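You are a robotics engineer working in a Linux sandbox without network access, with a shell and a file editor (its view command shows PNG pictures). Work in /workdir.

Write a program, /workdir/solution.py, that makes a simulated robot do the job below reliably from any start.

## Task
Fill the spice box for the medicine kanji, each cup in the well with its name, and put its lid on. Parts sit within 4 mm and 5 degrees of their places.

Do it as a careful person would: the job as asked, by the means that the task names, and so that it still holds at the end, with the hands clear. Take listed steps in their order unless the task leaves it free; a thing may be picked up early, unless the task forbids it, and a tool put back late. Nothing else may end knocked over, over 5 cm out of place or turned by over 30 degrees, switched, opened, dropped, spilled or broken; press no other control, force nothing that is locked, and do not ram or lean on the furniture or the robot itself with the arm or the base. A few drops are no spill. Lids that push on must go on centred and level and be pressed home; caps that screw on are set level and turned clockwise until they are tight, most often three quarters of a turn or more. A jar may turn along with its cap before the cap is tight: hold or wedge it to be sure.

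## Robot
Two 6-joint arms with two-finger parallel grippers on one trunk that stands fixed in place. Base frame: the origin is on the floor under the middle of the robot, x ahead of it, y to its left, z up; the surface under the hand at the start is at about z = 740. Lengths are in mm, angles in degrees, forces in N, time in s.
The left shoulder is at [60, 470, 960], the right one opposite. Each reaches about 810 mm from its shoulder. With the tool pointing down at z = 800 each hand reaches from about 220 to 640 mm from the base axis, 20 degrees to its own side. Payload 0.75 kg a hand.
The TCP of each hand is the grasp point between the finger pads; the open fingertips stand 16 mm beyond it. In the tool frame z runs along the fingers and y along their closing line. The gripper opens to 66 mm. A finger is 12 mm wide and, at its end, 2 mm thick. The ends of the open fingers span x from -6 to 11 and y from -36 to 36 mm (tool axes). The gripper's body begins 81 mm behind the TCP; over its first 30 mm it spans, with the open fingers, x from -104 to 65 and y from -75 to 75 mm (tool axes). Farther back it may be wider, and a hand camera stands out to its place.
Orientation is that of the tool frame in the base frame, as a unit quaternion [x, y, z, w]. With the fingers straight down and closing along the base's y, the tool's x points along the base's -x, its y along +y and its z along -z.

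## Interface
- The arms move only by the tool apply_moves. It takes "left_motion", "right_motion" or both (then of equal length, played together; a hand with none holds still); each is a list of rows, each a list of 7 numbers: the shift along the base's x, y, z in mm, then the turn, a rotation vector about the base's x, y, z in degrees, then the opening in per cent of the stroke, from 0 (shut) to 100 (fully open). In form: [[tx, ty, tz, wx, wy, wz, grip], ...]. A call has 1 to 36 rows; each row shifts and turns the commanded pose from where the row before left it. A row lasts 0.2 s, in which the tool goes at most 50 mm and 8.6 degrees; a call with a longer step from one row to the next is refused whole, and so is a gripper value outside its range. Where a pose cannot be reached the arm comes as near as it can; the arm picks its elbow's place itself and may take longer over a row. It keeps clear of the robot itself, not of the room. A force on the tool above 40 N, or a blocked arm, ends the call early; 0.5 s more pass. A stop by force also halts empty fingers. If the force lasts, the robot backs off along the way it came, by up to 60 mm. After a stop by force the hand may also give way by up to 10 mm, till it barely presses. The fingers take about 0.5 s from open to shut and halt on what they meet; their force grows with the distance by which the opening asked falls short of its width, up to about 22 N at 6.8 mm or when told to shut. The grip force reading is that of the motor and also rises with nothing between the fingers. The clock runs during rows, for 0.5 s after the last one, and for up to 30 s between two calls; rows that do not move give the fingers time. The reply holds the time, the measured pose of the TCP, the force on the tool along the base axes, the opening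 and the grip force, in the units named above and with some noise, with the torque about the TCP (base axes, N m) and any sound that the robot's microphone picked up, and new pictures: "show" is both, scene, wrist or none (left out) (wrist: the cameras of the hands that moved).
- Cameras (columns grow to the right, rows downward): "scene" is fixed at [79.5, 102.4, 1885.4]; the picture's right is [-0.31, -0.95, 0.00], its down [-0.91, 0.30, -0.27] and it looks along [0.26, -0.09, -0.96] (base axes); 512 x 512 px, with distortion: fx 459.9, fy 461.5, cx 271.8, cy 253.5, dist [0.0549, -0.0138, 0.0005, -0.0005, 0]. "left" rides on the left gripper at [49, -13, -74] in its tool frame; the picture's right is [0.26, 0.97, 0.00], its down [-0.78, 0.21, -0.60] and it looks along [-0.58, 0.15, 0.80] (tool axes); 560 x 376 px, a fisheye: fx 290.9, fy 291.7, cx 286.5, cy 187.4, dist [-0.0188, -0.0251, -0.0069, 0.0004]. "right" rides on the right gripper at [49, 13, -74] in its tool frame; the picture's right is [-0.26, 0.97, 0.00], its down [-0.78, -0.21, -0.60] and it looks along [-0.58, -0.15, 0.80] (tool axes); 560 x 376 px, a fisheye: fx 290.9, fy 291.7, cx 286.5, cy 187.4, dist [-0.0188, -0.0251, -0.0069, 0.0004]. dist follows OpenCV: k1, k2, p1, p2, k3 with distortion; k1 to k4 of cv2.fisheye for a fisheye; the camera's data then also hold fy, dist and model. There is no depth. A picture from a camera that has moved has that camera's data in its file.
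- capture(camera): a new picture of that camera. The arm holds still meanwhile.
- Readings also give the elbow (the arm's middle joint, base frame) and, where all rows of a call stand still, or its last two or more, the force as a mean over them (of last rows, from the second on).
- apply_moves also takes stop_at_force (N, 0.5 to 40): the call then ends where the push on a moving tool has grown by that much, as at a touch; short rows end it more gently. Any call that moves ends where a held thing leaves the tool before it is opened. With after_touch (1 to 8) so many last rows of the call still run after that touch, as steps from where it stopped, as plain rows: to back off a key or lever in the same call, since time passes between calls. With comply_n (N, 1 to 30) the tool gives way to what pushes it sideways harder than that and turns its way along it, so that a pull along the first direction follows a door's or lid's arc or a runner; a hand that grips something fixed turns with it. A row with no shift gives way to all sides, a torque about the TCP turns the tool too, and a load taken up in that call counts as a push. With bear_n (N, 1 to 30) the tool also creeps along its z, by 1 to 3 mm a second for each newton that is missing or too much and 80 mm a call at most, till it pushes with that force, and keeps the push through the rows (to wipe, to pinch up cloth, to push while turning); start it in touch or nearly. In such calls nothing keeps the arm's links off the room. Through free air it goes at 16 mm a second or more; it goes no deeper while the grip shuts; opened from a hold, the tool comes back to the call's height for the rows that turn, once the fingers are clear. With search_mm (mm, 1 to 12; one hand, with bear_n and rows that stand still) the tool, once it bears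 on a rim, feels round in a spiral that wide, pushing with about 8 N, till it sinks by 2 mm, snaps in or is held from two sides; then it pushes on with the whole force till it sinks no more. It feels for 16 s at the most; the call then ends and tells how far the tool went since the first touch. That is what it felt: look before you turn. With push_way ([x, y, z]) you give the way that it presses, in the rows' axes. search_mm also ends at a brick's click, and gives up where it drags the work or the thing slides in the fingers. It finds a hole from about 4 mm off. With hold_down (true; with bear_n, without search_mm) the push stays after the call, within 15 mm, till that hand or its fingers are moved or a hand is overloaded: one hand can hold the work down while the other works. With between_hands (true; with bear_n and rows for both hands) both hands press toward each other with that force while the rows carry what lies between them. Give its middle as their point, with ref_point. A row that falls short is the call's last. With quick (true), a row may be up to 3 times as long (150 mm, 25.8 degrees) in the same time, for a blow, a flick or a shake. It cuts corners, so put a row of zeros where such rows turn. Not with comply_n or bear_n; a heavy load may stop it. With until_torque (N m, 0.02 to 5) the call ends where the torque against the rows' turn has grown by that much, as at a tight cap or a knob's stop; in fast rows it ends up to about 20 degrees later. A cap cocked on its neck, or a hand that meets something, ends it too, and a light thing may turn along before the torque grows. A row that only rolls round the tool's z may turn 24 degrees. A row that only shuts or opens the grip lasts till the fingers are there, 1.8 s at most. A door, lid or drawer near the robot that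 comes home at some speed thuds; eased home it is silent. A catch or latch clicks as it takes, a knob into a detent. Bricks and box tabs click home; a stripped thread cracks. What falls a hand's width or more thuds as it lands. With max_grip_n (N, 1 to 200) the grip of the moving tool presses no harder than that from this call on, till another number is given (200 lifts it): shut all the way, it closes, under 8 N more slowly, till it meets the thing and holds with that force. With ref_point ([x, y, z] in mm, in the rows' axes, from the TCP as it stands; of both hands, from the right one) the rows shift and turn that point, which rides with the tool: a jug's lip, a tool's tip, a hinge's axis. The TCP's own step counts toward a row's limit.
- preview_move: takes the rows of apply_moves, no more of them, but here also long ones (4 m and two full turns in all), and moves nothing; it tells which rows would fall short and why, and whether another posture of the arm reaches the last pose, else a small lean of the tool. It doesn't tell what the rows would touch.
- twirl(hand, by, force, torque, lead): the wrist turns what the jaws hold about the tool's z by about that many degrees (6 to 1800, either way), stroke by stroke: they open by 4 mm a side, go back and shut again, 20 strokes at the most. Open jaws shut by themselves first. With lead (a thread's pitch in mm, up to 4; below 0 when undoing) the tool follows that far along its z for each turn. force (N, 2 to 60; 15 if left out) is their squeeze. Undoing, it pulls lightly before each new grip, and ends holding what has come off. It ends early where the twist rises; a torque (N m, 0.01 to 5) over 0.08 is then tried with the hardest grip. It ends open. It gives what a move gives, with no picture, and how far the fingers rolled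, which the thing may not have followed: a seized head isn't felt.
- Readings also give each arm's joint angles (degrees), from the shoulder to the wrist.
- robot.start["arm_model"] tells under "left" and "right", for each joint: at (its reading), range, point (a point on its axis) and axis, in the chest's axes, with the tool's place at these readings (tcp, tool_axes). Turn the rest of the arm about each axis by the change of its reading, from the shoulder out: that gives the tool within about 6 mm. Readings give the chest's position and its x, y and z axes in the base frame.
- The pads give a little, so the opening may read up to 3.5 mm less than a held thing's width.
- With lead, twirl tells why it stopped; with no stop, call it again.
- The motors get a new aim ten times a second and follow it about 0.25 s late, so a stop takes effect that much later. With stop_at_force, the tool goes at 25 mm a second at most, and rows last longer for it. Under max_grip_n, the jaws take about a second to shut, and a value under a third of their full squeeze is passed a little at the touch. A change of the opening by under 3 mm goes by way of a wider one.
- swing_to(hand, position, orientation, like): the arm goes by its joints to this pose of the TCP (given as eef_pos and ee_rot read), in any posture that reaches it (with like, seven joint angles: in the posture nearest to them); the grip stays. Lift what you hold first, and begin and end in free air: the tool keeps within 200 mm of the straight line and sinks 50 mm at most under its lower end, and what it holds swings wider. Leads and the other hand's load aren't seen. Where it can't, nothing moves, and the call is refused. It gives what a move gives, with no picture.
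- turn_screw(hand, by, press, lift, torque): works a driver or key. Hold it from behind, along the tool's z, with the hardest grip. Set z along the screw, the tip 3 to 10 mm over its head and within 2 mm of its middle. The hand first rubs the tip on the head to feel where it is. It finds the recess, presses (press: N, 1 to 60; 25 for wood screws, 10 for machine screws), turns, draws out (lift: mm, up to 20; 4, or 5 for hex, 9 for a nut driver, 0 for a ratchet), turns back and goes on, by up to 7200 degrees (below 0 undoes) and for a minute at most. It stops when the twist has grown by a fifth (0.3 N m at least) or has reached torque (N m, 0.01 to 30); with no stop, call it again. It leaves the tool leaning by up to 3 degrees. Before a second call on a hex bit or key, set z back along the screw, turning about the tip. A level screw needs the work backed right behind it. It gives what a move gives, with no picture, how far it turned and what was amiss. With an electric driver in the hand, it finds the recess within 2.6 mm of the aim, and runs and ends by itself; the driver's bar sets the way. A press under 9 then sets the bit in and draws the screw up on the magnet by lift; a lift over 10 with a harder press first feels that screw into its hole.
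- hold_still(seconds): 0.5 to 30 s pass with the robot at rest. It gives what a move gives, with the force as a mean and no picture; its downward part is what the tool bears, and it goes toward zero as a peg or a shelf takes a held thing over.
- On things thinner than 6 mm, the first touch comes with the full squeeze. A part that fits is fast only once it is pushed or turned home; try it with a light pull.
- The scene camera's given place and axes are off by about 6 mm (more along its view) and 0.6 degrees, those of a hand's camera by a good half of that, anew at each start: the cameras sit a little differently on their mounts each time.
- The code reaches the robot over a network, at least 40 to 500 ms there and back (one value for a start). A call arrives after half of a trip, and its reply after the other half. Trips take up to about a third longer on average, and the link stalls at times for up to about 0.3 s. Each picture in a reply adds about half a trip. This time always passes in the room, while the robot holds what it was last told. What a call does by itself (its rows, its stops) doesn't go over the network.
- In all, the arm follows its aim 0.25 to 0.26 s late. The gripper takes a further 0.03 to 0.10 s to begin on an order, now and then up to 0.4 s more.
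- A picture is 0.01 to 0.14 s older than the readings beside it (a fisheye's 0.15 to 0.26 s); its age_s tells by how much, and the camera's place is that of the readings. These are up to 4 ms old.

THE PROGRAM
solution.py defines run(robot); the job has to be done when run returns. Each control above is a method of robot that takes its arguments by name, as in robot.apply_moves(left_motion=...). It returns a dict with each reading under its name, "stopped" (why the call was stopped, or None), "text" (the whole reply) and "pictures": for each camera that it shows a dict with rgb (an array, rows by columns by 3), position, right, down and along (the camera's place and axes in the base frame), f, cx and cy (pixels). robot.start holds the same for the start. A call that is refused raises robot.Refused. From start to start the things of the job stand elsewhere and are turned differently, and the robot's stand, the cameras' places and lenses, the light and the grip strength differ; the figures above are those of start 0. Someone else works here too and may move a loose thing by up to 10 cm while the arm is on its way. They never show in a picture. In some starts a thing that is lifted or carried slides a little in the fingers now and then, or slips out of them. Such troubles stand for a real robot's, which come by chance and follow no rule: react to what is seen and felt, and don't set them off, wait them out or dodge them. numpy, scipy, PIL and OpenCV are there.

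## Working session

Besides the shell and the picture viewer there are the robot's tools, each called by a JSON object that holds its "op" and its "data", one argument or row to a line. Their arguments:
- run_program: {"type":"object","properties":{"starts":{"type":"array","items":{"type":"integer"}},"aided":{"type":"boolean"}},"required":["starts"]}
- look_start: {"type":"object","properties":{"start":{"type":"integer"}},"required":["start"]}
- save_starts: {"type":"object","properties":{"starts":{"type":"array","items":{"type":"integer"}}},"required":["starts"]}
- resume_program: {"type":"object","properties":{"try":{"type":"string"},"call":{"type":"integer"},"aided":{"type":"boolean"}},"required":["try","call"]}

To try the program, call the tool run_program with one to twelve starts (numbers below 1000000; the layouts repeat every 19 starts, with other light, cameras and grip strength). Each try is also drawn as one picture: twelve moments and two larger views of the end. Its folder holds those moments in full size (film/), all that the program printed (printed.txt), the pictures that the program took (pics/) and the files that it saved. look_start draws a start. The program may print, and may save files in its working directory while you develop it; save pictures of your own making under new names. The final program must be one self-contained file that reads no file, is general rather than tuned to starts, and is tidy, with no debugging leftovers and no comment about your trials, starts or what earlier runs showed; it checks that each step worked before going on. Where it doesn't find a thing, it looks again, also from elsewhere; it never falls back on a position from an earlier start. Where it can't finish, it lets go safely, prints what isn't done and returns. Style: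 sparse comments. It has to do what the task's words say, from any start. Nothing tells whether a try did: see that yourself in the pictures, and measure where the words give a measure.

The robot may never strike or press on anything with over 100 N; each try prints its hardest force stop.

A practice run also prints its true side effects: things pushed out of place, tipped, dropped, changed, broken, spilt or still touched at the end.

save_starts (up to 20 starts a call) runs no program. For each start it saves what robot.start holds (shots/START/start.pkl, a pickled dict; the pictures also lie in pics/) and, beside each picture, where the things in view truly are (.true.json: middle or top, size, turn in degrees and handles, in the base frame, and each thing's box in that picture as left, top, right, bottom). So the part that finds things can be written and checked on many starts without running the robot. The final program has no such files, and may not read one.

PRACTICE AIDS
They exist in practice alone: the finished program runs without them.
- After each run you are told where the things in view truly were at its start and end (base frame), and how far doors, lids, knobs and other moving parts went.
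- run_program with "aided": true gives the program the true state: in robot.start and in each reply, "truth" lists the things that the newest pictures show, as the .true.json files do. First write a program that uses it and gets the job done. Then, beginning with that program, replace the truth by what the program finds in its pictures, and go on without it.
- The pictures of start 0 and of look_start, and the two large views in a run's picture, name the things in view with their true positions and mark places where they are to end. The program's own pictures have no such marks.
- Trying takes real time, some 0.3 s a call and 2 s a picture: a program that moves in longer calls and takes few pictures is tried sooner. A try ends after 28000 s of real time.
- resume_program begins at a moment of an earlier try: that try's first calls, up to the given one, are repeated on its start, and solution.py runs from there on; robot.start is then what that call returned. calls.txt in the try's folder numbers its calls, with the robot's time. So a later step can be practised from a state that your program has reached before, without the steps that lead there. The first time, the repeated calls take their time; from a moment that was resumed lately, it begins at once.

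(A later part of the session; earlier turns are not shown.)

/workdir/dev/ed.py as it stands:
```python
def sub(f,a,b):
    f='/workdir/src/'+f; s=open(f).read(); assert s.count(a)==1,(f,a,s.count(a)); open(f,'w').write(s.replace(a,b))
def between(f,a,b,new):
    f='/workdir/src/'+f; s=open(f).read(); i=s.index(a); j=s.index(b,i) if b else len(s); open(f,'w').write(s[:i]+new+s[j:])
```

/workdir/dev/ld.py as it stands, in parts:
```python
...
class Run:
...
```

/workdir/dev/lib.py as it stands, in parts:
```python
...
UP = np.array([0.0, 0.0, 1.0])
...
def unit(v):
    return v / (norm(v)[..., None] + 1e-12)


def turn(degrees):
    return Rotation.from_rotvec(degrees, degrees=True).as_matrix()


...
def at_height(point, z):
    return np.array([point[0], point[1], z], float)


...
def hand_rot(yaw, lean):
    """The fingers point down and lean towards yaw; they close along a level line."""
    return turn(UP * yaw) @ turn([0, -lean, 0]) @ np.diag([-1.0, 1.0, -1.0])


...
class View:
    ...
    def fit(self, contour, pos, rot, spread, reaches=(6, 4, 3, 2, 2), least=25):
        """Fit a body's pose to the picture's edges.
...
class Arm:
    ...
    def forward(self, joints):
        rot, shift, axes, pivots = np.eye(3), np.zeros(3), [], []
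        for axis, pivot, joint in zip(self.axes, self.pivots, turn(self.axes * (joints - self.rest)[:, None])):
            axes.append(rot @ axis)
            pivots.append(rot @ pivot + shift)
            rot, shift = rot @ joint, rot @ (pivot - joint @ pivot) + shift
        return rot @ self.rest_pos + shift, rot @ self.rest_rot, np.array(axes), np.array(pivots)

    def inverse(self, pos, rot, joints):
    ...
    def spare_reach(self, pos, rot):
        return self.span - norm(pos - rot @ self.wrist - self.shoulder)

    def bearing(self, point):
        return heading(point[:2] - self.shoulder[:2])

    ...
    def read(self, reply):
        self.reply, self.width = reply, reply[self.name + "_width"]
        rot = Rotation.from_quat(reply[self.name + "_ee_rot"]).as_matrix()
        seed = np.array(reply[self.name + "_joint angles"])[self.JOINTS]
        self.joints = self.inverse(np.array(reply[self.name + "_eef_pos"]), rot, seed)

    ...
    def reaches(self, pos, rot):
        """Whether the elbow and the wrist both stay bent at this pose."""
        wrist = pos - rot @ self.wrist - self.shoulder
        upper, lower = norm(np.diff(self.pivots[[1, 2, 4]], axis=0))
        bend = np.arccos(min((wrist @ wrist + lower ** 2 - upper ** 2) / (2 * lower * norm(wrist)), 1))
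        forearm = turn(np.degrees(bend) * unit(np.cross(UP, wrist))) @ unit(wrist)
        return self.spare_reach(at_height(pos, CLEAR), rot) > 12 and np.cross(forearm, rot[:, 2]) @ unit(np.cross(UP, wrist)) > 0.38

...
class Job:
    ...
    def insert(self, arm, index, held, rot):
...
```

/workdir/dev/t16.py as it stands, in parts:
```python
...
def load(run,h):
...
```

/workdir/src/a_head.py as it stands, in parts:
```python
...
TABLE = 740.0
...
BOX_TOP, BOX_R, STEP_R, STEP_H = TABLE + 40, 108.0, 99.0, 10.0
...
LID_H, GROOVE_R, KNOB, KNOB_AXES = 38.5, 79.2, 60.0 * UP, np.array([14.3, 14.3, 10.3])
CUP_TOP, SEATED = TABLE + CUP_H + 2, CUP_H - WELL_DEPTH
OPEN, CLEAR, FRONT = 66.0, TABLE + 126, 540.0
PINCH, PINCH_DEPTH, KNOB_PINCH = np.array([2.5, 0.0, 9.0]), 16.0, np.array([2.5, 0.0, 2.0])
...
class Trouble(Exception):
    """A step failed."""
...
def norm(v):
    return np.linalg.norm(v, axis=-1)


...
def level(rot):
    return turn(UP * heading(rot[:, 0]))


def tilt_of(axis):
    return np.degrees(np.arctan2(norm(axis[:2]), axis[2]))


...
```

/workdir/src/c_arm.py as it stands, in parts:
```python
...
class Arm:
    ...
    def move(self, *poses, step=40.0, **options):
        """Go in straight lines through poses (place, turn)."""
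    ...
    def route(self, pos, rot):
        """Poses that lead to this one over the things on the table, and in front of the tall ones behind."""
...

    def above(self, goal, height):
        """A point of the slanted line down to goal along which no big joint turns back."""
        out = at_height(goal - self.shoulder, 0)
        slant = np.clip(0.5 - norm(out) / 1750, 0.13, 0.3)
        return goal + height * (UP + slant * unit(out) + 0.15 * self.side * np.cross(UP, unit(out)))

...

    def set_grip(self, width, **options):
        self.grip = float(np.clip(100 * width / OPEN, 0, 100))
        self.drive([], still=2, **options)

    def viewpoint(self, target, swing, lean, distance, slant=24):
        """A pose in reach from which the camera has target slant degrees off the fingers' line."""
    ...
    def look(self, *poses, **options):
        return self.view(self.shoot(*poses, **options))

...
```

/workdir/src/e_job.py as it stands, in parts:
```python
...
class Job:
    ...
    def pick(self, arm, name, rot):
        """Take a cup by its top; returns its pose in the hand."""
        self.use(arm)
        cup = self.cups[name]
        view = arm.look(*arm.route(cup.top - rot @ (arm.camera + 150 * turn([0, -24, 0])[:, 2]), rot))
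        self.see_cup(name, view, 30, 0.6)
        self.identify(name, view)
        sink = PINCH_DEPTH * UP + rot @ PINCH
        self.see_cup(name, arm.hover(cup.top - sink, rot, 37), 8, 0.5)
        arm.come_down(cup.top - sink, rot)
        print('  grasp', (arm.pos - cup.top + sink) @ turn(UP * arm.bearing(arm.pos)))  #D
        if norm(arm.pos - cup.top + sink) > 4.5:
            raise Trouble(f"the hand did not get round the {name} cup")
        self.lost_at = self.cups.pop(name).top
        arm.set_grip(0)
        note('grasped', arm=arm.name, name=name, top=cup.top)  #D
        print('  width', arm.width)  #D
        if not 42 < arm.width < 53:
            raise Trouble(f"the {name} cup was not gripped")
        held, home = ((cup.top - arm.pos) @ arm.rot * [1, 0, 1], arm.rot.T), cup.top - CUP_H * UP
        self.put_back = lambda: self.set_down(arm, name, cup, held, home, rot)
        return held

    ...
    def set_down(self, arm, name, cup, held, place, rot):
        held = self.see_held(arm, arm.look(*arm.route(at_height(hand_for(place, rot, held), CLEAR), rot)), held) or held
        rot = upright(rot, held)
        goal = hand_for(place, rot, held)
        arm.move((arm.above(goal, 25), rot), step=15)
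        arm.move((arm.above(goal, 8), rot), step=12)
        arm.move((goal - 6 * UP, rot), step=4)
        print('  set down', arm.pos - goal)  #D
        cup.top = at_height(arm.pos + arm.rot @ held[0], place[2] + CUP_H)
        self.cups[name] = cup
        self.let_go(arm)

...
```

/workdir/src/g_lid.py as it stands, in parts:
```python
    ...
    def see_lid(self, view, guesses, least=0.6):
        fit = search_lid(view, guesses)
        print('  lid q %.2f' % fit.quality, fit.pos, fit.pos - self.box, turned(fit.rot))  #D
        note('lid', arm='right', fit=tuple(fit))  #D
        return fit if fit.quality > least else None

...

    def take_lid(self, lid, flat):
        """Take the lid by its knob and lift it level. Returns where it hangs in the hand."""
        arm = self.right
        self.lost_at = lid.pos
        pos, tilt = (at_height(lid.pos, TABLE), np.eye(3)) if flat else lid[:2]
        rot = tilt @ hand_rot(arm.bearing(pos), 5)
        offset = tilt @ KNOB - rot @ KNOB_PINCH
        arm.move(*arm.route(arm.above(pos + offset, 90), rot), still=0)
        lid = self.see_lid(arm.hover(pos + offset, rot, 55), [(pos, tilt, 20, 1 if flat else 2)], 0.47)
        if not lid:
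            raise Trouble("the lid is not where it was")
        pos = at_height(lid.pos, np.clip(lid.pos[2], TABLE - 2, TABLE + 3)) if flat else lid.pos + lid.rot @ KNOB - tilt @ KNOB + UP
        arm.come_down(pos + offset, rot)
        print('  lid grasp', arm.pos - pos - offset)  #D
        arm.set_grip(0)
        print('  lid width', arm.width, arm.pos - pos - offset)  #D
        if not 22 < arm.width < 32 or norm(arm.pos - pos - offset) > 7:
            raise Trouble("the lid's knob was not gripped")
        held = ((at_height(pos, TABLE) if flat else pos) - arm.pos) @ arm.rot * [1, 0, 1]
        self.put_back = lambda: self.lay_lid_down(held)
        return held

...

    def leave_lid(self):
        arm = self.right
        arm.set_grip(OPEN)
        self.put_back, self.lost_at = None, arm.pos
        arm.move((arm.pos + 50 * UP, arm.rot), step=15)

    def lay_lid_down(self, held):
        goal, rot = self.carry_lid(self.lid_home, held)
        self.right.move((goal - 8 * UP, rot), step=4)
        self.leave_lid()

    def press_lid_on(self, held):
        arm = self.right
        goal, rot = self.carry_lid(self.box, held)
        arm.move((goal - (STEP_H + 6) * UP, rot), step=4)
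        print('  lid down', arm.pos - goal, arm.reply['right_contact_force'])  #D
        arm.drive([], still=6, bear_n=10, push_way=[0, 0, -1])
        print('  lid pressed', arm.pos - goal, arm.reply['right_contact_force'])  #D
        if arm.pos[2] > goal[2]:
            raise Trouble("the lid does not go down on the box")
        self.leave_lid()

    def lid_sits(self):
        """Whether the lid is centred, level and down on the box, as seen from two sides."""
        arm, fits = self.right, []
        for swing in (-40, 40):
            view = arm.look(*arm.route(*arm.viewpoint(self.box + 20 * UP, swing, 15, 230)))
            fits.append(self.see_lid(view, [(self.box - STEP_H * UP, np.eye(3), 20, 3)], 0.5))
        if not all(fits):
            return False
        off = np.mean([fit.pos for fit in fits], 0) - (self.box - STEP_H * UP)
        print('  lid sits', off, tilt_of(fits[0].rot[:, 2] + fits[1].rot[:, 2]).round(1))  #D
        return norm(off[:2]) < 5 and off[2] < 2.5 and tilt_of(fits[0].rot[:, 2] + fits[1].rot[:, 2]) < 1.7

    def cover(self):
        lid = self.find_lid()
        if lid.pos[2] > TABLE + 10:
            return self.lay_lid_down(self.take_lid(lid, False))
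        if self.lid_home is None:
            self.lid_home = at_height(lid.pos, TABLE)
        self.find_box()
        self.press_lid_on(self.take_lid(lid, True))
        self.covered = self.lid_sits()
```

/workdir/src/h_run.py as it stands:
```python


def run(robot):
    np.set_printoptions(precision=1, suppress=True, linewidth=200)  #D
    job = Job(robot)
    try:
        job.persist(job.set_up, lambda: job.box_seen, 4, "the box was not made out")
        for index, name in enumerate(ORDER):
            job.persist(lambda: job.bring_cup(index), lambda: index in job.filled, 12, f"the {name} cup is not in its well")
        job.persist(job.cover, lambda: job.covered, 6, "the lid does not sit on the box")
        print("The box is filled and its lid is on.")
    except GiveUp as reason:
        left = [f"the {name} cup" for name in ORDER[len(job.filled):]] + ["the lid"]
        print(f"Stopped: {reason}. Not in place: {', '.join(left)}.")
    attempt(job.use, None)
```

```bash
cd /workdir; ls shots | tr '\n' ' '; cat > dev/u31.py <<'E'
import sys,glob,json; sys.path.insert(0,'/workdir/dev')
from ld import *
r=Run('runs/017_start17'); a=r.arms['right']; a.read(r.log[210][2])
for lean in (4,12,21):
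  for rad in (300,400,500,550,600,630,660):
    for z in (775,):
        pos=at_height(a.shoulder+turn(UP*20)@[rad,0,0],z); rot=hand_rot(20,lean)
        sp=a.spare_reach(pos,rot)
        if sp<10: continue
        j=a.inverse(pos,rot,a.joints); _,_,ax,pv=a.forward(j); out=unit(at_height(pos-a.shoulder,0))
        res=[]
        for k in (0,1,1.5,2.5,100):
            w=np.cross(ax[1],pv[4]-pv[1])+k*np.cross(ax[2],pv[4]-pv[2]); res.append(w@out/w[2])
        print(lean,rad,'spare %.0f'%sp,j[[1,2,4]],'slant',np.array(res),'now %.2f'%np.clip(0.5-rad/1750,.13,.3), a.reaches(pos,rot))
seen=set()
for d in sorted(glob.glob('shots/*'),key=lambda d:int(d.split('/')[1])):
    s=int(d.split('/')[1])
    if s%19 in seen: continue
    T={}
    for f in glob.glob(d+'/pics/*.true.json'):
        J=json.load(open(f)); J=J if isinstance(J,list) else J.get('things',J)
        T.update({t['name']:t for t in J})
    if 'spice box' not in T or 'spice box lid' not in T: continue
    seen.add(s%19)
    b=np.array(T['spice box']['centre']); l=np.array(T['spice box lid']['centre'])
    row=[]
    for lean in range(0,31,5):
        rb=hand_rot(a.bearing(b),lean); rl=hand_rot(a.bearing(l),lean)
        j=a.inverse(at_height(l,800),rl,a.joints)
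        row.append('%3.0f/%3.0f/%2.0f'%(a.spare_reach(at_height(b,896),rb),a.spare_reach(at_height(l,896),rl),j[4]))
    print('%2d'%s,b[:2],l[:2],' '.join(row))
E
python3 dev/u31.py
```

```text
0 1 10 11 12 13 14 15 16 17 18 2 3 4 5 6 7 8 9 4 300 spare 319 [ 15.18 134.78  26.09] slant [-0.05  0.56  0.73  0.96  1.7 ] now 0.30 True
4 400 spare 219 [ 26.96 111.97  37.12] slant [-0.04  0.36  0.48  0.63  1.12] now 0.27 True
4 500 spare 119 [40.91 84.43 50.71] slant [-0.03  0.22  0.29  0.38  0.69] now 0.21 True
4 550 spare 70 [49.83 66.65 59.57] slant [-0.03  0.15  0.2   0.27  0.49] now 0.19 True
4 600 spare 20 [62.95 40.38 72.72] slant [-0.02  0.06  0.09  0.12  0.23] now 0.16 False
12 300 spare 347 [ 12.93 140.66  14.46] slant [-0.04  0.66  0.86  1.12  1.97] now 0.30 False
12 400 spare 247 [ 24.17 118.61  25.26] slant [-0.03  0.42  0.55  0.72  1.29] now 0.27 True
12 500 spare 147 [37.16 92.81 38.08] slant [-0.02  0.26  0.35  0.46  0.82] now 0.21 True
12 550 spare 97 [45.06 77.03 45.96] slant [-0.02  0.2   0.26  0.34  0.61] now 0.19 True
12 600 spare 47 [55.18 56.75 56.12] slant [-0.02  0.12  0.16  0.22  0.39] now 0.16 True
12 630 spare 17 [64.22 38.59 65.24] slant [-0.02  0.06  0.09  0.12  0.22] now 0.14 False
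21 300 spare 377 [ 11.91 146.91   0.22] slant [-0.01  0.83  1.07  1.4   2.53] now 0.30 False
21 400 spare 277 [ 22.21 125.56  11.29] slant [-0.    0.52  0.67  0.87  1.55] now 0.27 False
21 500 spare 177 [ 34.14 101.2   23.71] slant [-0.    0.33  0.43  0.56  0.99] now 0.21 True
21 550 spare 127 [41.19 86.89 30.97] slant [-0.    0.26  0.33  0.43  0.77] now 0.19 True
21 600 spare 77 [49.66 69.76 39.63] slant [-0.    0.18  0.24  0.31  0.55] now 0.16 True
21 630 spare 47 [56.05 56.82 46.17] slant [-0.    0.14  0.18  0.23  0.41] now 0.14 True
21 660 spare 17 [65.02 38.71 55.32] slant [-0.    0.08  0.1   0.13  0.24] now 0.13 False
 0 [ 368. -186.] [ 441. -502.] 165/200/45 182/217/38 199/234/31 216/251/23 234/268/16 251/286/ 8 268/303/-1
 1 [417. -83.] [ 386. -376.]  62/240/40  79/257/33  96/273/26 114/290/19 131/308/12 148/325/ 4 165/343/-5
 2 [449. -64.] [ 471. -346.]  27/155/50  44/172/43  62/189/36  79/207/28  96/224/20 114/241/13 131/259/ 4
 3 [418. -58.] [ 401. -375.]  43/227/42  60/243/35  78/260/28  95/277/20 112/294/13 130/312/ 5 147/329/-3
 4 [393. -64.] [ 420. -378.]  63/210/44  80/227/37  98/244/29 115/261/22 132/278/15 150/296/ 7 167/313/-2
 5 [468. -37.] [ 441. -323.]  -5/175/48  13/192/41  30/209/33  47/226/26  65/244/18  82/261/10  99/278/ 2
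 6 [427.  -9.] [ 480. -324.]   1/141/52  18/158/45  35/175/37  53/192/30  70/210/22  87/227/14 104/244/ 6
 7 [ 471. -152.] [ 517. -507.]  69/128/54  86/144/47 103/162/39 120/179/31 138/196/24 155/214/16 172/231/ 8
 8 [ 431. -176.] [ 458. -516.] 113/183/47 130/199/40 147/216/32 165/234/25 182/251/17 199/268/10 217/286/ 1
 9 [ 424. -101.] [ 430. -420.]  70/208/44  87/225/37 104/242/30 122/259/22 139/276/15 156/294/ 7 173/311/-1
10 [478. -60.] [ 511. -382.]   5/127/54  22/143/47  39/161/39  56/178/32  74/195/24  91/213/16 108/230/ 8
11 [464. -64.] [ 418. -355.]  17/206/44  34/222/37  51/239/30  69/257/23  86/274/15 103/291/ 7 120/309/-1
12 [411.  25.] [ 421. -286.] -16/178/47   1/195/40  18/212/33  36/229/26  53/247/18  70/264/10  87/281/ 2
13 [ 408. -140.] [ 447. -509.] 107/194/45 124/210/38 141/227/31 159/245/24 176/262/16 194/279/ 8 211/297/ 0
14 [458. -61.] [ 455. -362.]  19/174/48  36/191/41  53/208/33  71/225/26  88/243/18 105/260/10 122/277/ 2
15 [ 415. -138.] [ 449. -409.] 101/189/46 118/206/39 135/223/32 153/240/24 170/258/17 187/275/ 9 204/292/ 1
16 [ 429. -106.] [ 435. -471.]  70/207/44  87/223/37 104/240/30 122/258/22 139/275/15 156/292/ 7 173/310/-1
17 [478. -12.] [ 406. -275.] -29/186/46 -12/203/39   5/220/32  23/237/25  40/254/17  57/272/ 9  74/289/ 1
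18 [462. -36.] [ 527. -389.]  -1/113/56  16/130/49  33/147/41  51/164/33  68/182/26  85/199/18 102/216/10
```

```bash
cd /workdir; grep -B6 -A6 "is not where" runs/017_start17/out.txt runs/017_start21/out.txt | cut -d/ -f2- | cut -c1-260; python3 dev/stats.py 017 | head -40; cat > /tmp/e.py <<'E'
import sys; sys.path.insert(0,'/workdir/dev')
from ed import *
between('c_arm.py',"    def above(self","    def set_grip",'''    def above(self, goal, rot, height):
        """A point of the slanted line down to goal along which all big joints keep turning one way."""
        out = unit(at_height(goal - self.shoulder, 0))
        slant = np.clip(0.02 + self.spare_reach(goal, rot) / 600, 0, 0.3)
        return goal + height * (UP + slant * out + 0.15 * self.side * np.cross(UP, out))

    def hover(self, goal, rot, height):
        """Look from a point of that line, reached from above."""
        self.move((self.above(goal, rot, height + 20), rot), step=25, still=0)
        return self.look((self.above(goal, rot, height), rot), step=12)

    def come_down(self, goal, rot):
        for share in (0.5, 0.6, 1.0):
            self.move((self.pos + share * (goal - self.pos), rot), step=12)
        if 3 < norm(goal - self.pos) < 8:
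            print('  again', self.pos - goal)  #D
            self.move((goal, rot))

''')
sub('e_job.py',"arm.above(goal, 25)","arm.above(goal, rot, 25)")
sub('e_job.py',"arm.above(goal, 8)","arm.above(goal, rot, 8)")
sub('e_job.py',"cup.top + sink) > 4.5","cup.top + sink) > 5")
between('g_lid.py',"    def take_lid","    def leave_lid",'''    def lid_lean(self, lid):
        """The least lean of the hand that lets it carry the lid between here and the box."""
        arm = self.right
        for lean in range(5, 30, 2):
            ends = [(at_height(point, BOX_TOP + LID_CARRY + KNOB[2]), hand_rot(arm.bearing(point), lean))
                    for point in (lid.pos, self.box)]
            if all(arm.spare_reach(*end) > 35 for end in ends):
                return lean
        raise Trouble("the lid or the box is out of reach")

    def take_lid(self, lid, flat):
        """Take the lid by its knob. Returns where it hangs in the hand, and the hand's lean that keeps it level."""
        arm, lean = self.right, self.lid_lean(lid)
        self.lost_at = lid.pos
        pos, tilt = (at_height(lid.pos, TABLE), np.eye(3)) if flat else lid[:2]
        rot = tilt @ hand_rot(arm.bearing(pos), lean)
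        offset = tilt @ KNOB - rot @ KNOB_PINCH
        arm.move(*arm.route(arm.above(pos + offset, rot, 90), rot), still=0)
        lid = self.see_lid(arm.hover(pos + offset, rot, 55), [(pos, tilt, 20, 1 if flat else 2)], 0.47)
        if not lid:
            raise Trouble("the lid is not where it was")
        if flat:
            pos = at_height(lid.pos, np.clip(lid.pos[2], TABLE - 2, TABLE + 3))
        else:
            pos = lid.pos + (lid.rot - tilt) @ KNOB + UP
        arm.come_down(pos + offset, rot)
        print('  lid grasp', arm.pos - pos - offset, lean)  #D
        arm.set_grip(0)
        print('  lid width', arm.width, arm.pos - pos - offset)  #D
        if not 22 < arm.width < 32 or norm(arm.pos - pos - offset) > 7:
            raise Trouble("the lid's knob was not gripped")
        held = ((at_height(pos, TABLE) if flat else pos) - arm.pos) @ arm.rot * [1, 0, 1]
        self.put_back = lambda: self.lay_lid_down(held, lean)
        return held, lean

    def carry_lid(self, place, held, lean):
        """Bring the lid's rim to just over place. Returns the hand's pose with the rim there."""
        arm, rot = self.right, hand_rot(self.right.bearing(place), lean)
        goal, height = place - rot @ held, BOX_TOP + LID_CARRY - (rot @ held)[2]
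        lifted = at_height(arm.pos, max(height, arm.pos[2] + 30))
        arm.move((lifted, arm.rot), (lifted, hand_rot(arm.bearing(lifted), lean)),
                 (arm.above(goal, rot, height - goal[2]), rot), (arm.above(goal, rot, 40), rot), step=25)
        arm.come_down(goal + 3 * UP, rot)
        print('  lid entry', arm.pos - goal)  #D
        return goal, rot

''')
sub('g_lid.py',"""    def lay_lid_down(self, held):
        goal, rot = self.carry_lid(self.lid_home, held)""","""    def lay_lid_down(self, held, lean):
        goal, rot = self.carry_lid(self.lid_home, held, lean)""")
sub('g_lid.py',"""    def press_lid_on(self, held):
        arm = self.right
        goal, rot = self.carry_lid(self.box, held)""","""    def press_lid_on(self, held, lean):
        arm = self.right
        goal, rot = self.carry_lid(self.box, held, lean)""")
sub('g_lid.py',"self.lay_lid_down(self.take_lid(lid, False))","self.lay_lid_down(*self.take_lid(lid, False))")
sub('g_lid.py',"self.press_lid_on(self.take_lid(lid, True))","self.press_lid_on(*self.take_lid(lid, True))")
between('g_lid.py',"    def lid_sits","    def cover",'''    def lid_sits(self):
        """Whether the lid is centred, level and down on the box, as seen from two sides."""
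        arm, seat, fits = self.right, at_height(self.box, BOX_TOP - STEP_H), []
        for swing in (-40, 40):
            view = arm.look(*arm.route(*arm.viewpoint(self.box + 20 * UP, swing, 15, 230)))
            fits.append(self.see_lid(view, [(seat, np.eye(3), 20, 3)]))
        if not any(fits):
            return False
        lid = max(filter(None, fits), key=lambda fit: fit.quality)
        print('  lid sits', lid.pos - seat, tilt_of(lid.rot[:, 2]).round(1))  #D
        return norm((lid.pos - seat)[:2]) < 5 and lid.pos[2] < seat[2] + 1.5 and tilt_of(lid.rot[:, 2]) < 1.6

''')
sub('a_head.py',"OPEN, CLEAR, FRONT = 66.0, TABLE + 126, 540.0","OPEN, CLEAR, FRONT, LID_CARRY = 66.0, TABLE + 126, 540.0, 54.0")
sub('h_run.py',"lambda: job.covered, 6,","lambda: job.covered, 8,")
E
python3 /tmp/e.py; bash dev/mk.sh; grep -n "above(" src/*.py
```

```text
017_start17/out.txt-  width 48.2
017_start17/out.txt-  held q 0.80 [-1.   0.1 -4. ] [-0.3  0.1  0.2] [ 0.3 -0.6 -0.1] 48.2
017_start17/out.txt-  set down [ 3.  -2.4  0.3]
017_start17/out.txt-cumin
017_start17/out.txt-  plan right 12
017_start17/out.txt-  cup q 0.31 [  7.3 -11.2   0.7] 786.7 [-0.  0. -0.]
017_start17/out.txt:the cumin cup is not where it was
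017_start17/out.txt-cumin
017_start17/out.txt-cups {'cumin': ([308.0, -26.0], 0.58), 'cardamom': ([505.0, 332.0], 0.9), 'fenugreek': ([532.0, 170.0], 0.81), 'pepper': ([608.0, 422.0], 0.82), 'chilli': ([446.0, 256.0], 0.92), 'mustard': ([360.0, 257.0], 0.81)} 6
017_start17/out.txt-cumin
017_start17/out.txt-  plan right 12
017_start17/out.txt-  cup q 0.93 [-0.7 -2.1 -3.1] 784.9 [ 0.1 -0.2 -0. ]
017_start17/out.txt-  close 0.8 [ 0.8 17.8]
--
017_start21/out.txt-  box q 0.77 [ 0.5 -0.5  1.5] [ 0.4 -0.6 -0.2] [0.2 0.3 0.4]
017_start21/out.txt-  seated q 0.91 [ 0.4 -1.   0.7] [ 0.3 -0.3 -0. ]
017_start21/out.txt-cress
017_start21/out.txt-  relay [343.  57. 740.]
017_start21/out.txt-  plan left 12
017_start21/out.txt-  cup q 0.44 [ 21.3 -13.8  -0.6] 787.4 [0. 0. 0.]
017_start21/out.txt:the cress cup is not where it was
017_start21/out.txt-cress
017_start21/out.txt-cups {'cress': ([526.0, 406.0], 0.77), 'cumin': ([382.0, 320.0], 0.76), 'cardamom': ([466.0, 313.0], 0.89), 'fenugreek': ([628.0, 319.0], 0.78), 'pepper': ([552.0, 212.0], 0.78), 'chilli': ([459.0, 228.0], 0.91), 'mustard': ([375.0, 235.0],
017_start21/out.txt-cress
017_start21/out.txt-  relay [343.  57. 740.]
017_start21/out.txt-  plan left 12
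017_start21/out.txt-  cup q 0.94 [ 0.3  1.6 -4.4] 783.6 [-0.1 -0.  -0. ]
cup q 136
   mean [ 90.2   0.1   0.1  -0.7 785.8  -0.1  -0.2   0. ]  sd [8.3 2.1 1.8 1.5 2.2 0.2 0.2 0. ]
   min [ 31.   -3.4 -13.8  -6.1 781.5  -0.6  -0.5   0. ]  max [ 99.   21.3   2.7   1.8 789.8   0.4   0.2   0. ]
grasp 67
   mean [-0.1 -0.1  0.3]  sd [0.9 0.6 1.4]
   min [-4.1 -1.7 -4.4]  max [1.8 1.3 5.7]
width 64
   mean [47.7]  sd [0.2]
   min [47.2]  max [48.3]
held q 107
   mean [78.4 -1.8  0.1 -6.5 -0.2  0.   0.1  0.  -0.6  0.  47.7]  sd [4.  1.3 0.3 1.3 0.6 0.3 0.5 0.2 0.6 0.1 0.2]
   min [68.  -5.1 -0.9 -9.5 -1.7 -0.9 -1.3 -0.9 -2.8 -0.2 47.2]  max [86.   1.6  0.7 -3.2  1.7  0.7  3.   0.6  2.3  0.3 48.3]
box q 135
   mean [77.6 -0.  -0.  -0.1  0.  -0.  -0.   0.2  0.3  0.5]  sd [6.3 0.7 0.9 1.1 0.2 0.2 0.3 0.1 0.2 0.1]
   min [63.  -1.9 -2.8 -2.2 -0.5 -0.6 -1.   0.2  0.1  0.2]  max [93.   2.3  2.6  3.5  0.6  0.5  1.2  0.4  1.1  0.9]
entry 43
   mean [-0.3  0.1  0.6 -0.  -0.  -0. ]  sd [0.8 0.7 2.2 0.3 0.2 0.2]
   min [-2.5 -1.5 -4.3 -0.6 -0.4 -0.3]  max [1.5 1.8 7.  0.4 0.5 0.5]
depth 43
   mean [ 0.2 -0.2 -7.5 -0.1  0.5  1.8]  sd [1.  0.7 2.4 2.4 3.  1.6]
   min [ -1.3  -3.4 -12.   -8.3  -5.   -1. ]  max [ 3.3  0.8  0.8  5.  10.8  9.6]
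wiggled 6
   mean [-0.4 -0.3 -7.4  1.6 -8.3 -1.5]  sd [1.9 0.7 2.5 6.9 2.3 0.9]
   min [ -4.5  -0.9 -11.2  -9.8 -11.5  -2.8]  max [ 1.5  0.9 -3.9  7.9 -4.7 -0.3]
bottom 42
   mean [ 18.8  -0.1  -0.1 -18.4  -0.4  -0.4   1.6]  sd [1.3 0.7 0.6 2.1 2.8 3.6 0.9]
   min [ 16.3  -1.5  -1.5 -23.7  -9.5  -9.3  -1.6]  max [ 22.6   1.3   0.9 -14.    7.1   9.3   4.3]
seated q 42
   mean [90.5 -0.2  0.4 -0.4 -0.  -0.2  0. ]  sd [6.4 0.7 0.8 0.9 0.3 0.2 0. ]
   min [72.  -1.8 -1.2 -2.4 -0.6 -0.7  0. ]  max [99.   1.6  1.9  1.6  0.6  0.1  0. ]
set down 22
   mean [ 1.7 -0.8 -0.7]  sd [1.  0.8 0.4]
   min [ 0.1 -2.4 -1.1]  max [4.2 0.8 0.3]
lid q 49
   mean [  79.2  446.2 -192.8  754.1   -7.3 -145.1  -24.6    0.5   -0.4   -0. ]  sd [  9.1  40.7 166.3  16.5  40.4 147.8  16.6   1.4   1.    0. ]
   min [  52.   373.5 -498.2  735.3  -74.3 -354.2  -42.3   -1.8   -2.4   -0.1]  max [ 95.  536.7  -8.  772.7  76.5   3.4  -5.7   3.4   1.4  -0. ]
src/c_arm.py:128:    def above(self, goal, rot, height):
src/c_arm.py:136:        self.move((self.above(goal, rot, height + 20), rot), step=25, still=0)
src/c_arm.py:137:        return self.look((self.above(goal, rot, height), rot), step=12)
src/e_job.py:287:        arm.move((arm.above(goal, rot, 25), rot), step=15)
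src/e_job.py:288:        arm.move((arm.above(goal, rot, 8), rot), step=12)
src/g_lid.py:52:        arm.move(*arm.route(arm.above(pos + offset, rot, 90), rot), still=0)
src/g_lid.py:76:                 (arm.above(goal, rot, height - goal[2]), rot), (arm.above(goal, rot, 40), rot), step=25)
```

{"op": "run_program", "data": {
  "starts": [36,31,24,25,29,26,28,30],
  "aided": true
}}

```text
start 36: the program ran to its end; ended at 747 s after 209 calls; force stops 0; side effects: none; picture: runs/018_start36/film.png
truly, at the start (base frame, mm): spice box middle [478.0, -12.0, 760.0], turned -91.0 degrees; turmeric cup middle [447.0, 165.0, 767.0], turned -93.0 degrees; cumin cup middle [668.0, 215.0, 763.0], turned 66.0 degrees; cress cup middle [550.0, 243.0, 767.0], turned -166.0 degrees; ginger cup middle [364.0, 466.0, 763.0], turned -176.0 degrees; pepper cup middle [614.0, 415.0, 763.0], turned 168.0 degrees; fenugreek cup middle [532.0, 165.0, 767.0], turned -100.0 degrees; cardamom cup middle [506.0, 325.0, 767.0], turned 16.0 degrees; spice box lid middle [406.0, -275.0, 775.0], turned -99.0 degrees; chilli cup middle [447.0, 250.0, 767.0], turned -100.0 degrees; cream tray middle [447.0, 250.0, 745.0], turned -90.0 degrees; mustard cup middle [362.0, 250.0, 767.0], turned -93.0 degrees; paste cup middle [747.0, 265.0, 776.0], turned -90.0 degrees; small cooker middle [832.0, 375.0, 794.0], turned -90.0 degrees; leaflet middle [734.0, -49.0, 873.0], turned -86.0 degrees
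truly, at the end (base frame, mm): spice box middle [478.0, -12.0, 760.0], turned -91.0 degrees; turmeric cup middle [478.0, -12.0, 776.0], turned -104.0 degrees; cumin cup middle [668.0, 215.0, 763.0], turned 66.0 degrees; cress cup middle [535.0, -47.0, 776.0], turned 138.0 degrees; ginger cup middle [536.0, 21.0, 776.0], turned 156.0 degrees; pepper cup middle [614.0, 415.0, 763.0], turned 168.0 degrees; fenugreek cup middle [532.0, 165.0, 767.0], turned -100.0 degrees; cardamom cup middle [506.0, 325.0, 767.0], turned 16.0 degrees; spice box lid middle [406.0, -275.0, 775.0], turned -99.0 degrees; mustard cup middle [362.0, 250.0, 767.0], turned -93.0 degrees; chilli cup middle [447.0, 250.0, 767.0], turned -100.0 degrees; cream tray middle [447.0, 250.0, 745.0], turned -90.0 degrees
  stray [ 290.  -296.7] 0.39 [ 274.6 -348.6  766.5] 91 0
Stopped: the cumin cup was not found. Not in place: the cumin cup, the cardamom cup, the fenugreek cup, the pepper cup, the lid.

start 31: the program ran to its end; ended at 350 s after 171 calls; force stops 0; side effects: none; picture: runs/018_start31/film.png
truly, at the start (base frame, mm): spice box middle [411.0, 25.0, 760.0], turned -94.0 degrees; turmeric cup middle [592.0, 303.0, 763.0], turned -68.0 degrees; cumin cup middle [453.0, 522.0, 763.0], turned -147.0 degrees; cress cup middle [531.0, 508.0, 763.0], turned 178.0 degrees; ginger cup middle [305.0, 390.0, 767.0], turned -88.0 degrees; pepper cup middle [414.0, 215.0, 767.0], turned 112.0 degrees; fenugreek cup middle [583.0, 393.0, 763.0], turned -179.0 degrees; cardamom cup middle [487.0, 372.0, 767.0], turned 119.0 degrees; spice box lid middle [421.0, -286.0, 775.0], turned 77.0 degrees; chilli cup middle [397.0, 300.0, 767.0], turned -100.0 degrees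; mustard cup middle [312.0, 300.0, 767.0], turned -93.0 degrees; cream tray middle [397.0, 300.0, 745.0], turned -90.0 degrees; leaflet middle [691.0, 30.0, 873.0], turned -90.0 degrees
truly, at the end (base frame, mm): spice box middle [410.0, 26.0, 760.0], turned -95.0 degrees; turmeric cup middle [410.0, 27.0, 776.0], turned -103.0 degrees; cress cup middle [466.0, -12.0, 776.0], turned 123.0 degrees; ginger cup middle [473.0, 55.0, 776.0], turned -58.0 degrees; pepper cup middle [416.0, 95.0, 776.0], turned 112.0 degrees; fenugreek cup middle [353.0, 65.0, 776.0], turned 135.0 degrees; cardamom cup middle [348.0, -3.0, 776.0], turned 104.0 degrees; spice box lid middle [410.0, 26.0, 806.0], turned 105.0 degrees; mustard cup middle [312.0, 300.0, 767.0], turned -93.0 degrees; chilli cup middle [397.0, 300.0, 767.0], turned -100.0 degrees; cream tray middle [397.0, 300.0, 745.0], turned -90.0 degrees; paste cup middle [697.0, 315.0, 776.0], turned -90.0 degrees
  lid sits [-1.6  0.7 -2.5] 0.7
The box is filled and its lid is on.

start 24: the program ran to its end; ended at 365 s after 213 calls; force stops 0; side effects: none; picture: runs/018_start24/film.png
truly, at the start (base frame, mm): spice box middle [468.0, -37.0, 760.0], turned -92.0 degrees; turmeric cup middle [431.0, 154.0, 767.0], turned -97.0 degrees; cumin cup middle [357.0, 329.0, 767.0], turned -104.0 degrees; cress cup middle [664.0, 482.0, 763.0], turned 155.0 degrees; ginger cup middle [444.0, 310.0, 767.0], turned 106.0 degrees; pepper cup middle [382.0, 452.0, 763.0], turned 7.0 degrees; fenugreek cup middle [640.0, 306.0, 763.0], turned 133.0 degrees; cardamom cup middle [526.0, 309.0, 767.0], turned -114.0 degrees; spice box lid middle [441.0, -323.0, 775.0], turned -66.0 degrees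; chilli cup middle [437.0, 239.0, 767.0], turned -104.0 degrees; mustard cup middle [352.0, 244.0, 767.0], turned -97.0 degrees; cream tray middle [437.0, 239.0, 745.0], turned -94.0 degrees; leaflet middle [730.0, -22.0, 873.0], turned -87.0 degrees; paste cup middle [747.0, 265.0, 776.0], turned -90.0 degrees
truly, at the end (base frame, mm): spice box middle [468.0, -37.0, 760.0], turned -92.0 degrees; turmeric cup middle [468.0, -38.0, 776.0], turned -108.0 degrees; cress cup middle [526.0, -72.0, 776.0], turned 64.0 degrees; ginger cup middle [527.0, -4.0, 776.0], turned 64.0 degrees; pepper cup middle [469.0, 31.0, 776.0], turned 14.0 degrees; fenugreek cup middle [410.0, -1.0, 776.0], turned 96.0 degrees; cardamom cup middle [408.0, -69.0, 776.0], turned -142.0 degrees; spice box lid middle [469.0, -36.0, 806.0], turned -40.0 degrees; mustard cup middle [352.0, 244.0, 767.0], turned -97.0 degrees; chilli cup middle [437.0, 239.0, 767.0], turned -104.0 degrees; cream tray middle [437.0, 239.0, 745.0], turned -94.0 degrees
  lid sits [ 1.8  1.4 -2.4] 0.2
The box is filled and its lid is on.

start 25: the program ran to its end; ended at 374 s after 202 calls; force stops 0; side effects: none; picture: runs/018_start25/film.png
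truly, at the start (base frame, mm): spice box middle [427.0, -9.0, 760.0], turned -98.0 degrees; turmeric cup middle [384.0, 195.0, 767.0], turned -96.0 degrees; cumin cup middle [308.0, 369.0, 767.0], turned -103.0 degrees; cress cup middle [482.0, 483.0, 763.0], turned -146.0 degrees; ginger cup middle [278.0, 212.0, 767.0], turned -31.0 degrees; pepper cup middle [383.0, 531.0, 763.0], turned 24.0 degrees; fenugreek cup middle [453.0, 355.0, 767.0], turned -175.0 degrees; cardamom cup middle [615.0, 336.0, 763.0], turned 25.0 degrees; spice box lid middle [480.0, -324.0, 775.0], turned 180.0 degrees; mustard cup middle [303.0, 284.0, 767.0], turned -96.0 degrees; chilli cup middle [388.0, 280.0, 767.0], turned -103.0 degrees; cream tray middle [388.0, 280.0, 745.0], turned -93.0 degrees; leaflet middle [687.0, 15.0, 873.0], turned -90.0 degrees
truly, at the end (base frame, mm): spice box middle [427.0, -8.0, 760.0], turned -99.0 degrees; turmeric cup middle [427.0, -7.0, 776.0], turned -105.0 degrees; cress cup middle [481.0, -51.0, 776.0], turned 101.0 degrees; ginger cup middle [490.0, 17.0, 776.0], turned 4.0 degrees; pepper cup middle [438.0, 59.0, 776.0], turned 6.0 degrees; fenugreek cup middle [374.0, 34.0, 776.0], turned 146.0 degrees; cardamom cup middle [363.0, -33.0, 776.0], turned 5.0 degrees; spice box lid middle [428.0, -7.0, 806.0], turned -148.0 degrees; mustard cup middle [302.0, 285.0, 767.0], turned -96.0 degrees; chilli cup middle [387.0, 280.0, 767.0], turned -103.0 degrees; cream tray middle [387.0, 280.0, 745.0], turned -93.0 degrees; paste cup middle [697.0, 315.0, 776.0], turned -90.0 degrees
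  lid sits [ 0.4  2.6 -2.7] 0.3
The box is filled and its lid is on.

start 29: the program ran to its end; ended at 432 s after 245 calls; force stops 0; side effects: none; picture: runs/018_start29/film.png
truly, at the start (base frame, mm): spice box middle [478.0, -60.0, 760.0], turned -108.0 degrees; turmeric cup middle [636.0, 254.0, 763.0], turned 147.0 degrees; cumin cup middle [627.0, 338.0, 763.0], turned 133.0 degrees; cress cup middle [499.0, 324.0, 767.0], turned 135.0 degrees; ginger cup middle [399.0, 322.0, 767.0], turned 158.0 degrees; pepper cup middle [316.0, 464.0, 763.0], turned -5.0 degrees; fenugreek cup middle [480.0, 156.0, 767.0], turned 16.0 degrees; cardamom cup middle [466.0, 492.0, 763.0], turned -149.0 degrees; spice box lid middle [511.0, -382.0, 775.0], turned -172.0 degrees; mustard cup middle [347.0, 237.0, 767.0], turned -94.0 degrees; chilli cup middle [432.0, 235.0, 767.0], turned -101.0 degrees; cream tray middle [432.0, 235.0, 745.0], turned -91.0 degrees; leaflet middle [737.0, -35.0, 873.0], turned -90.0 degrees
truly, at the end (base frame, mm): spice box middle [477.0, -61.0, 760.0], turned -108.0 degrees; turmeric cup middle [477.0, -60.0, 776.0], turned 115.0 degrees; cress cup middle [522.0, -111.0, 776.0], turned 106.0 degrees; ginger cup middle [543.0, -47.0, 776.0], turned 96.0 degrees; pepper cup middle [497.0, 4.0, 776.0], turned -51.0 degrees; fenugreek cup middle [431.0, -10.0, 776.0], turned 1.0 degrees; cardamom cup middle [410.0, -76.0, 776.0], turned 149.0 degrees; spice box lid middle [478.0, -60.0, 806.0], turned -139.0 degrees; mustard cup middle [347.0, 237.0, 767.0], turned -94.0 degrees; chilli cup middle [432.0, 235.0, 767.0], turned -101.0 degrees; cream tray middle [432.0, 235.0, 745.0], turned -91.0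 degrees
  lid sits [ 1.5  3.2 -2.6] 0.2
The box is filled and its lid is on.

start 26: the program ran to its end; ended at 436 s after 240 calls; force stops 0; side effects: none; picture: runs/018_start26/film.png
truly, at the start (base frame, mm): spice box middle [471.0, -152.0, 760.0], turned -92.0 degrees; turmeric cup middle [518.0, 366.0, 763.0], turned 178.0 degrees; cumin cup middle [356.0, 217.0, 767.0], turned 117.0 degrees; cress cup middle [327.0, 359.0, 763.0], turned -144.0 degrees; ginger cup middle [337.0, 51.0, 767.0], turned -164.0 degrees; pepper cup middle [505.0, 185.0, 767.0], turned -17.0 degrees; fenugreek cup middle [485.0, 38.0, 767.0], turned 116.0 degrees; cardamom cup middle [432.0, 211.0, 767.0], turned -75.0 degrees; spice box lid middle [517.0, -507.0, 775.0], turned 20.0 degrees; mustard cup middle [352.0, 121.0, 767.0], turned -89.0 degrees; chilli cup middle [437.0, 126.0, 767.0], turned -96.0 degrees; cream tray middle [437.0, 126.0, 745.0], turned -86.0 degrees
truly, at the end (base frame, mm): spice box middle [471.0, -152.0, 760.0], turned -92.0 degrees; turmeric cup middle [471.0, -151.0, 776.0], turned 104.0 degrees; cumin cup middle [468.0, -219.0, 776.0], turned 61.0 degrees; pepper cup middle [473.0, -83.0, 776.0], turned -84.0 degrees; fenugreek cup middle [413.0, -116.0, 776.0], turned 91.0 degrees; cardamom cup middle [410.0, -184.0, 776.0], turned -141.0 degrees; spice box lid middle [471.0, -153.0, 806.0], turned 63.0 degrees; mustard cup middle [352.0, 121.0, 767.0], turned -89.0 degrees; chilli cup middle [437.0, 126.0, 767.0], turned -96.0 degrees; cream tray middle [437.0, 126.0, 745.0], turned -86.0 degrees
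  lid sits [-0.5 -0.5 -2.9] 0.2
The box is filled and its lid is on.

start 28: the program ran to its end; ended at 599 s after 169 calls; force stops 0; side effects: none; picture: runs/018_start28/film.png
truly, at the start (base frame, mm): spice box middle [424.0, -101.0, 760.0], turned -87.0 degrees; turmeric cup middle [403.0, 122.0, 767.0], turned -102.0 degrees; cumin cup middle [406.0, 443.0, 763.0], turned -102.0 degrees; cress cup middle [482.0, 200.0, 767.0], turned -79.0 degrees; ginger cup middle [300.0, 286.0, 767.0], turned -41.0 degrees; pepper cup middle [449.0, 280.0, 767.0], turned 61.0 degrees; fenugreek cup middle [599.0, 182.0, 763.0], turned -49.0 degrees; cardamom cup middle [505.0, 384.0, 763.0], turned 96.0 degrees; spice box lid middle [430.0, -420.0, 775.0], turned -110.0 degrees; mustard cup middle [312.0, 200.0, 767.0], turned -93.0 degrees; chilli cup middle [397.0, 200.0, 767.0], turned -100.0 degrees; cream tray middle [397.0, 200.0, 745.0], turned -90.0 degrees; paste cup middle [697.0, 215.0, 776.0], turned -90.0 degrees
truly, at the end (base frame, mm): spice box middle [423.0, -101.0, 760.0], turned -87.0 degrees; turmeric cup middle [424.0, -102.0, 776.0], turned -74.0 degrees; cumin cup middle [406.0, 443.0, 763.0], turned -102.0 degrees; cress cup middle [482.0, 200.0, 767.0], turned -79.0 degrees; ginger cup middle [367.0, -73.0, 794.0], turned -84.0 degrees; pepper cup middle [449.0, 280.0, 767.0], turned 61.0 degrees; fenugreek cup middle [599.0, 182.0, 763.0], turned -49.0 degrees; cardamom cup middle [505.0, 384.0, 763.0], turned 96.0 degrees; spice box lid middle [430.0, -420.0, 775.0], turned -110.0 degrees; mustard cup middle [312.0, 200.0, 767.0], turned -93.0 degrees; chilli cup middle [397.0, 200.0, 767.0], turned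 -100.0 degrees; cream tray middle [397.0, 200.0, 745.0], turned -90.0 degrees
  stray [590.  594.2] 0.34 [651.9 536.7 766.8] 86 91
Stopped: the ginger cup was not found. Not in place: the ginger cup, the cress cup, the cumin cup, the cardamom cup, the fenugreek cup, the pepper cup, the lid.

start 30: the program ran to its end; ended at 395 s after 231 calls; force stops 0; side effects: none; picture: runs/018_start30/film.png
truly, at the start (base frame, mm): spice box middle [464.0, -64.0, 760.0], turned -98.0 degrees; turmeric cup middle [429.0, 155.0, 767.0], turned -95.0 degrees; cumin cup middle [322.0, 428.0, 763.0], turned -148.0 degrees; cress cup middle [640.0, 223.0, 763.0], turned 19.0 degrees; ginger cup middle [344.0, 159.0, 767.0], turned -88.0 degrees; pepper cup middle [509.0, 237.0, 767.0], turned 99.0 degrees; fenugreek cup middle [514.0, 152.0, 767.0], turned -102.0 degrees; cardamom cup middle [499.0, 340.0, 767.0], turned 133.0 degrees; spice box lid middle [418.0, -355.0, 775.0], turned -108.0 degrees; mustard cup middle [348.0, 244.0, 767.0], turned -95.0 degrees; chilli cup middle [433.0, 240.0, 767.0], turned -102.0 degrees; cream tray middle [433.0, 240.0, 745.0], turned -92.0 degrees
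truly, at the end (base frame, mm): spice box middle [464.0, -64.0, 760.0], turned -98.0 degrees; turmeric cup middle [464.0, -64.0, 776.0], turned -67.0 degrees; cress cup middle [517.0, -106.0, 776.0], turned -59.0 degrees; ginger cup middle [526.0, -39.0, 776.0], turned -123.0 degrees; pepper cup middle [473.0, 4.0, 776.0], turned 88.0 degrees; fenugreek cup middle [410.0, -22.0, 776.0], turned -122.0 degrees; cardamom cup middle [400.0, -89.0, 776.0], turned 80.0 degrees; spice box lid middle [464.0, -62.0, 806.0], turned -80.0 degrees; mustard cup middle [348.0, 244.0, 767.0], turned -95.0 degrees; chilli cup middle [433.0, 240.0, 767.0], turned -102.0 degrees; cream tray middle [433.0, 240.0, 745.0], turned -92.0 degrees
  lid sits [-0.3  1.1 -2.7] 0.3
The box is filled and its lid is on.
```

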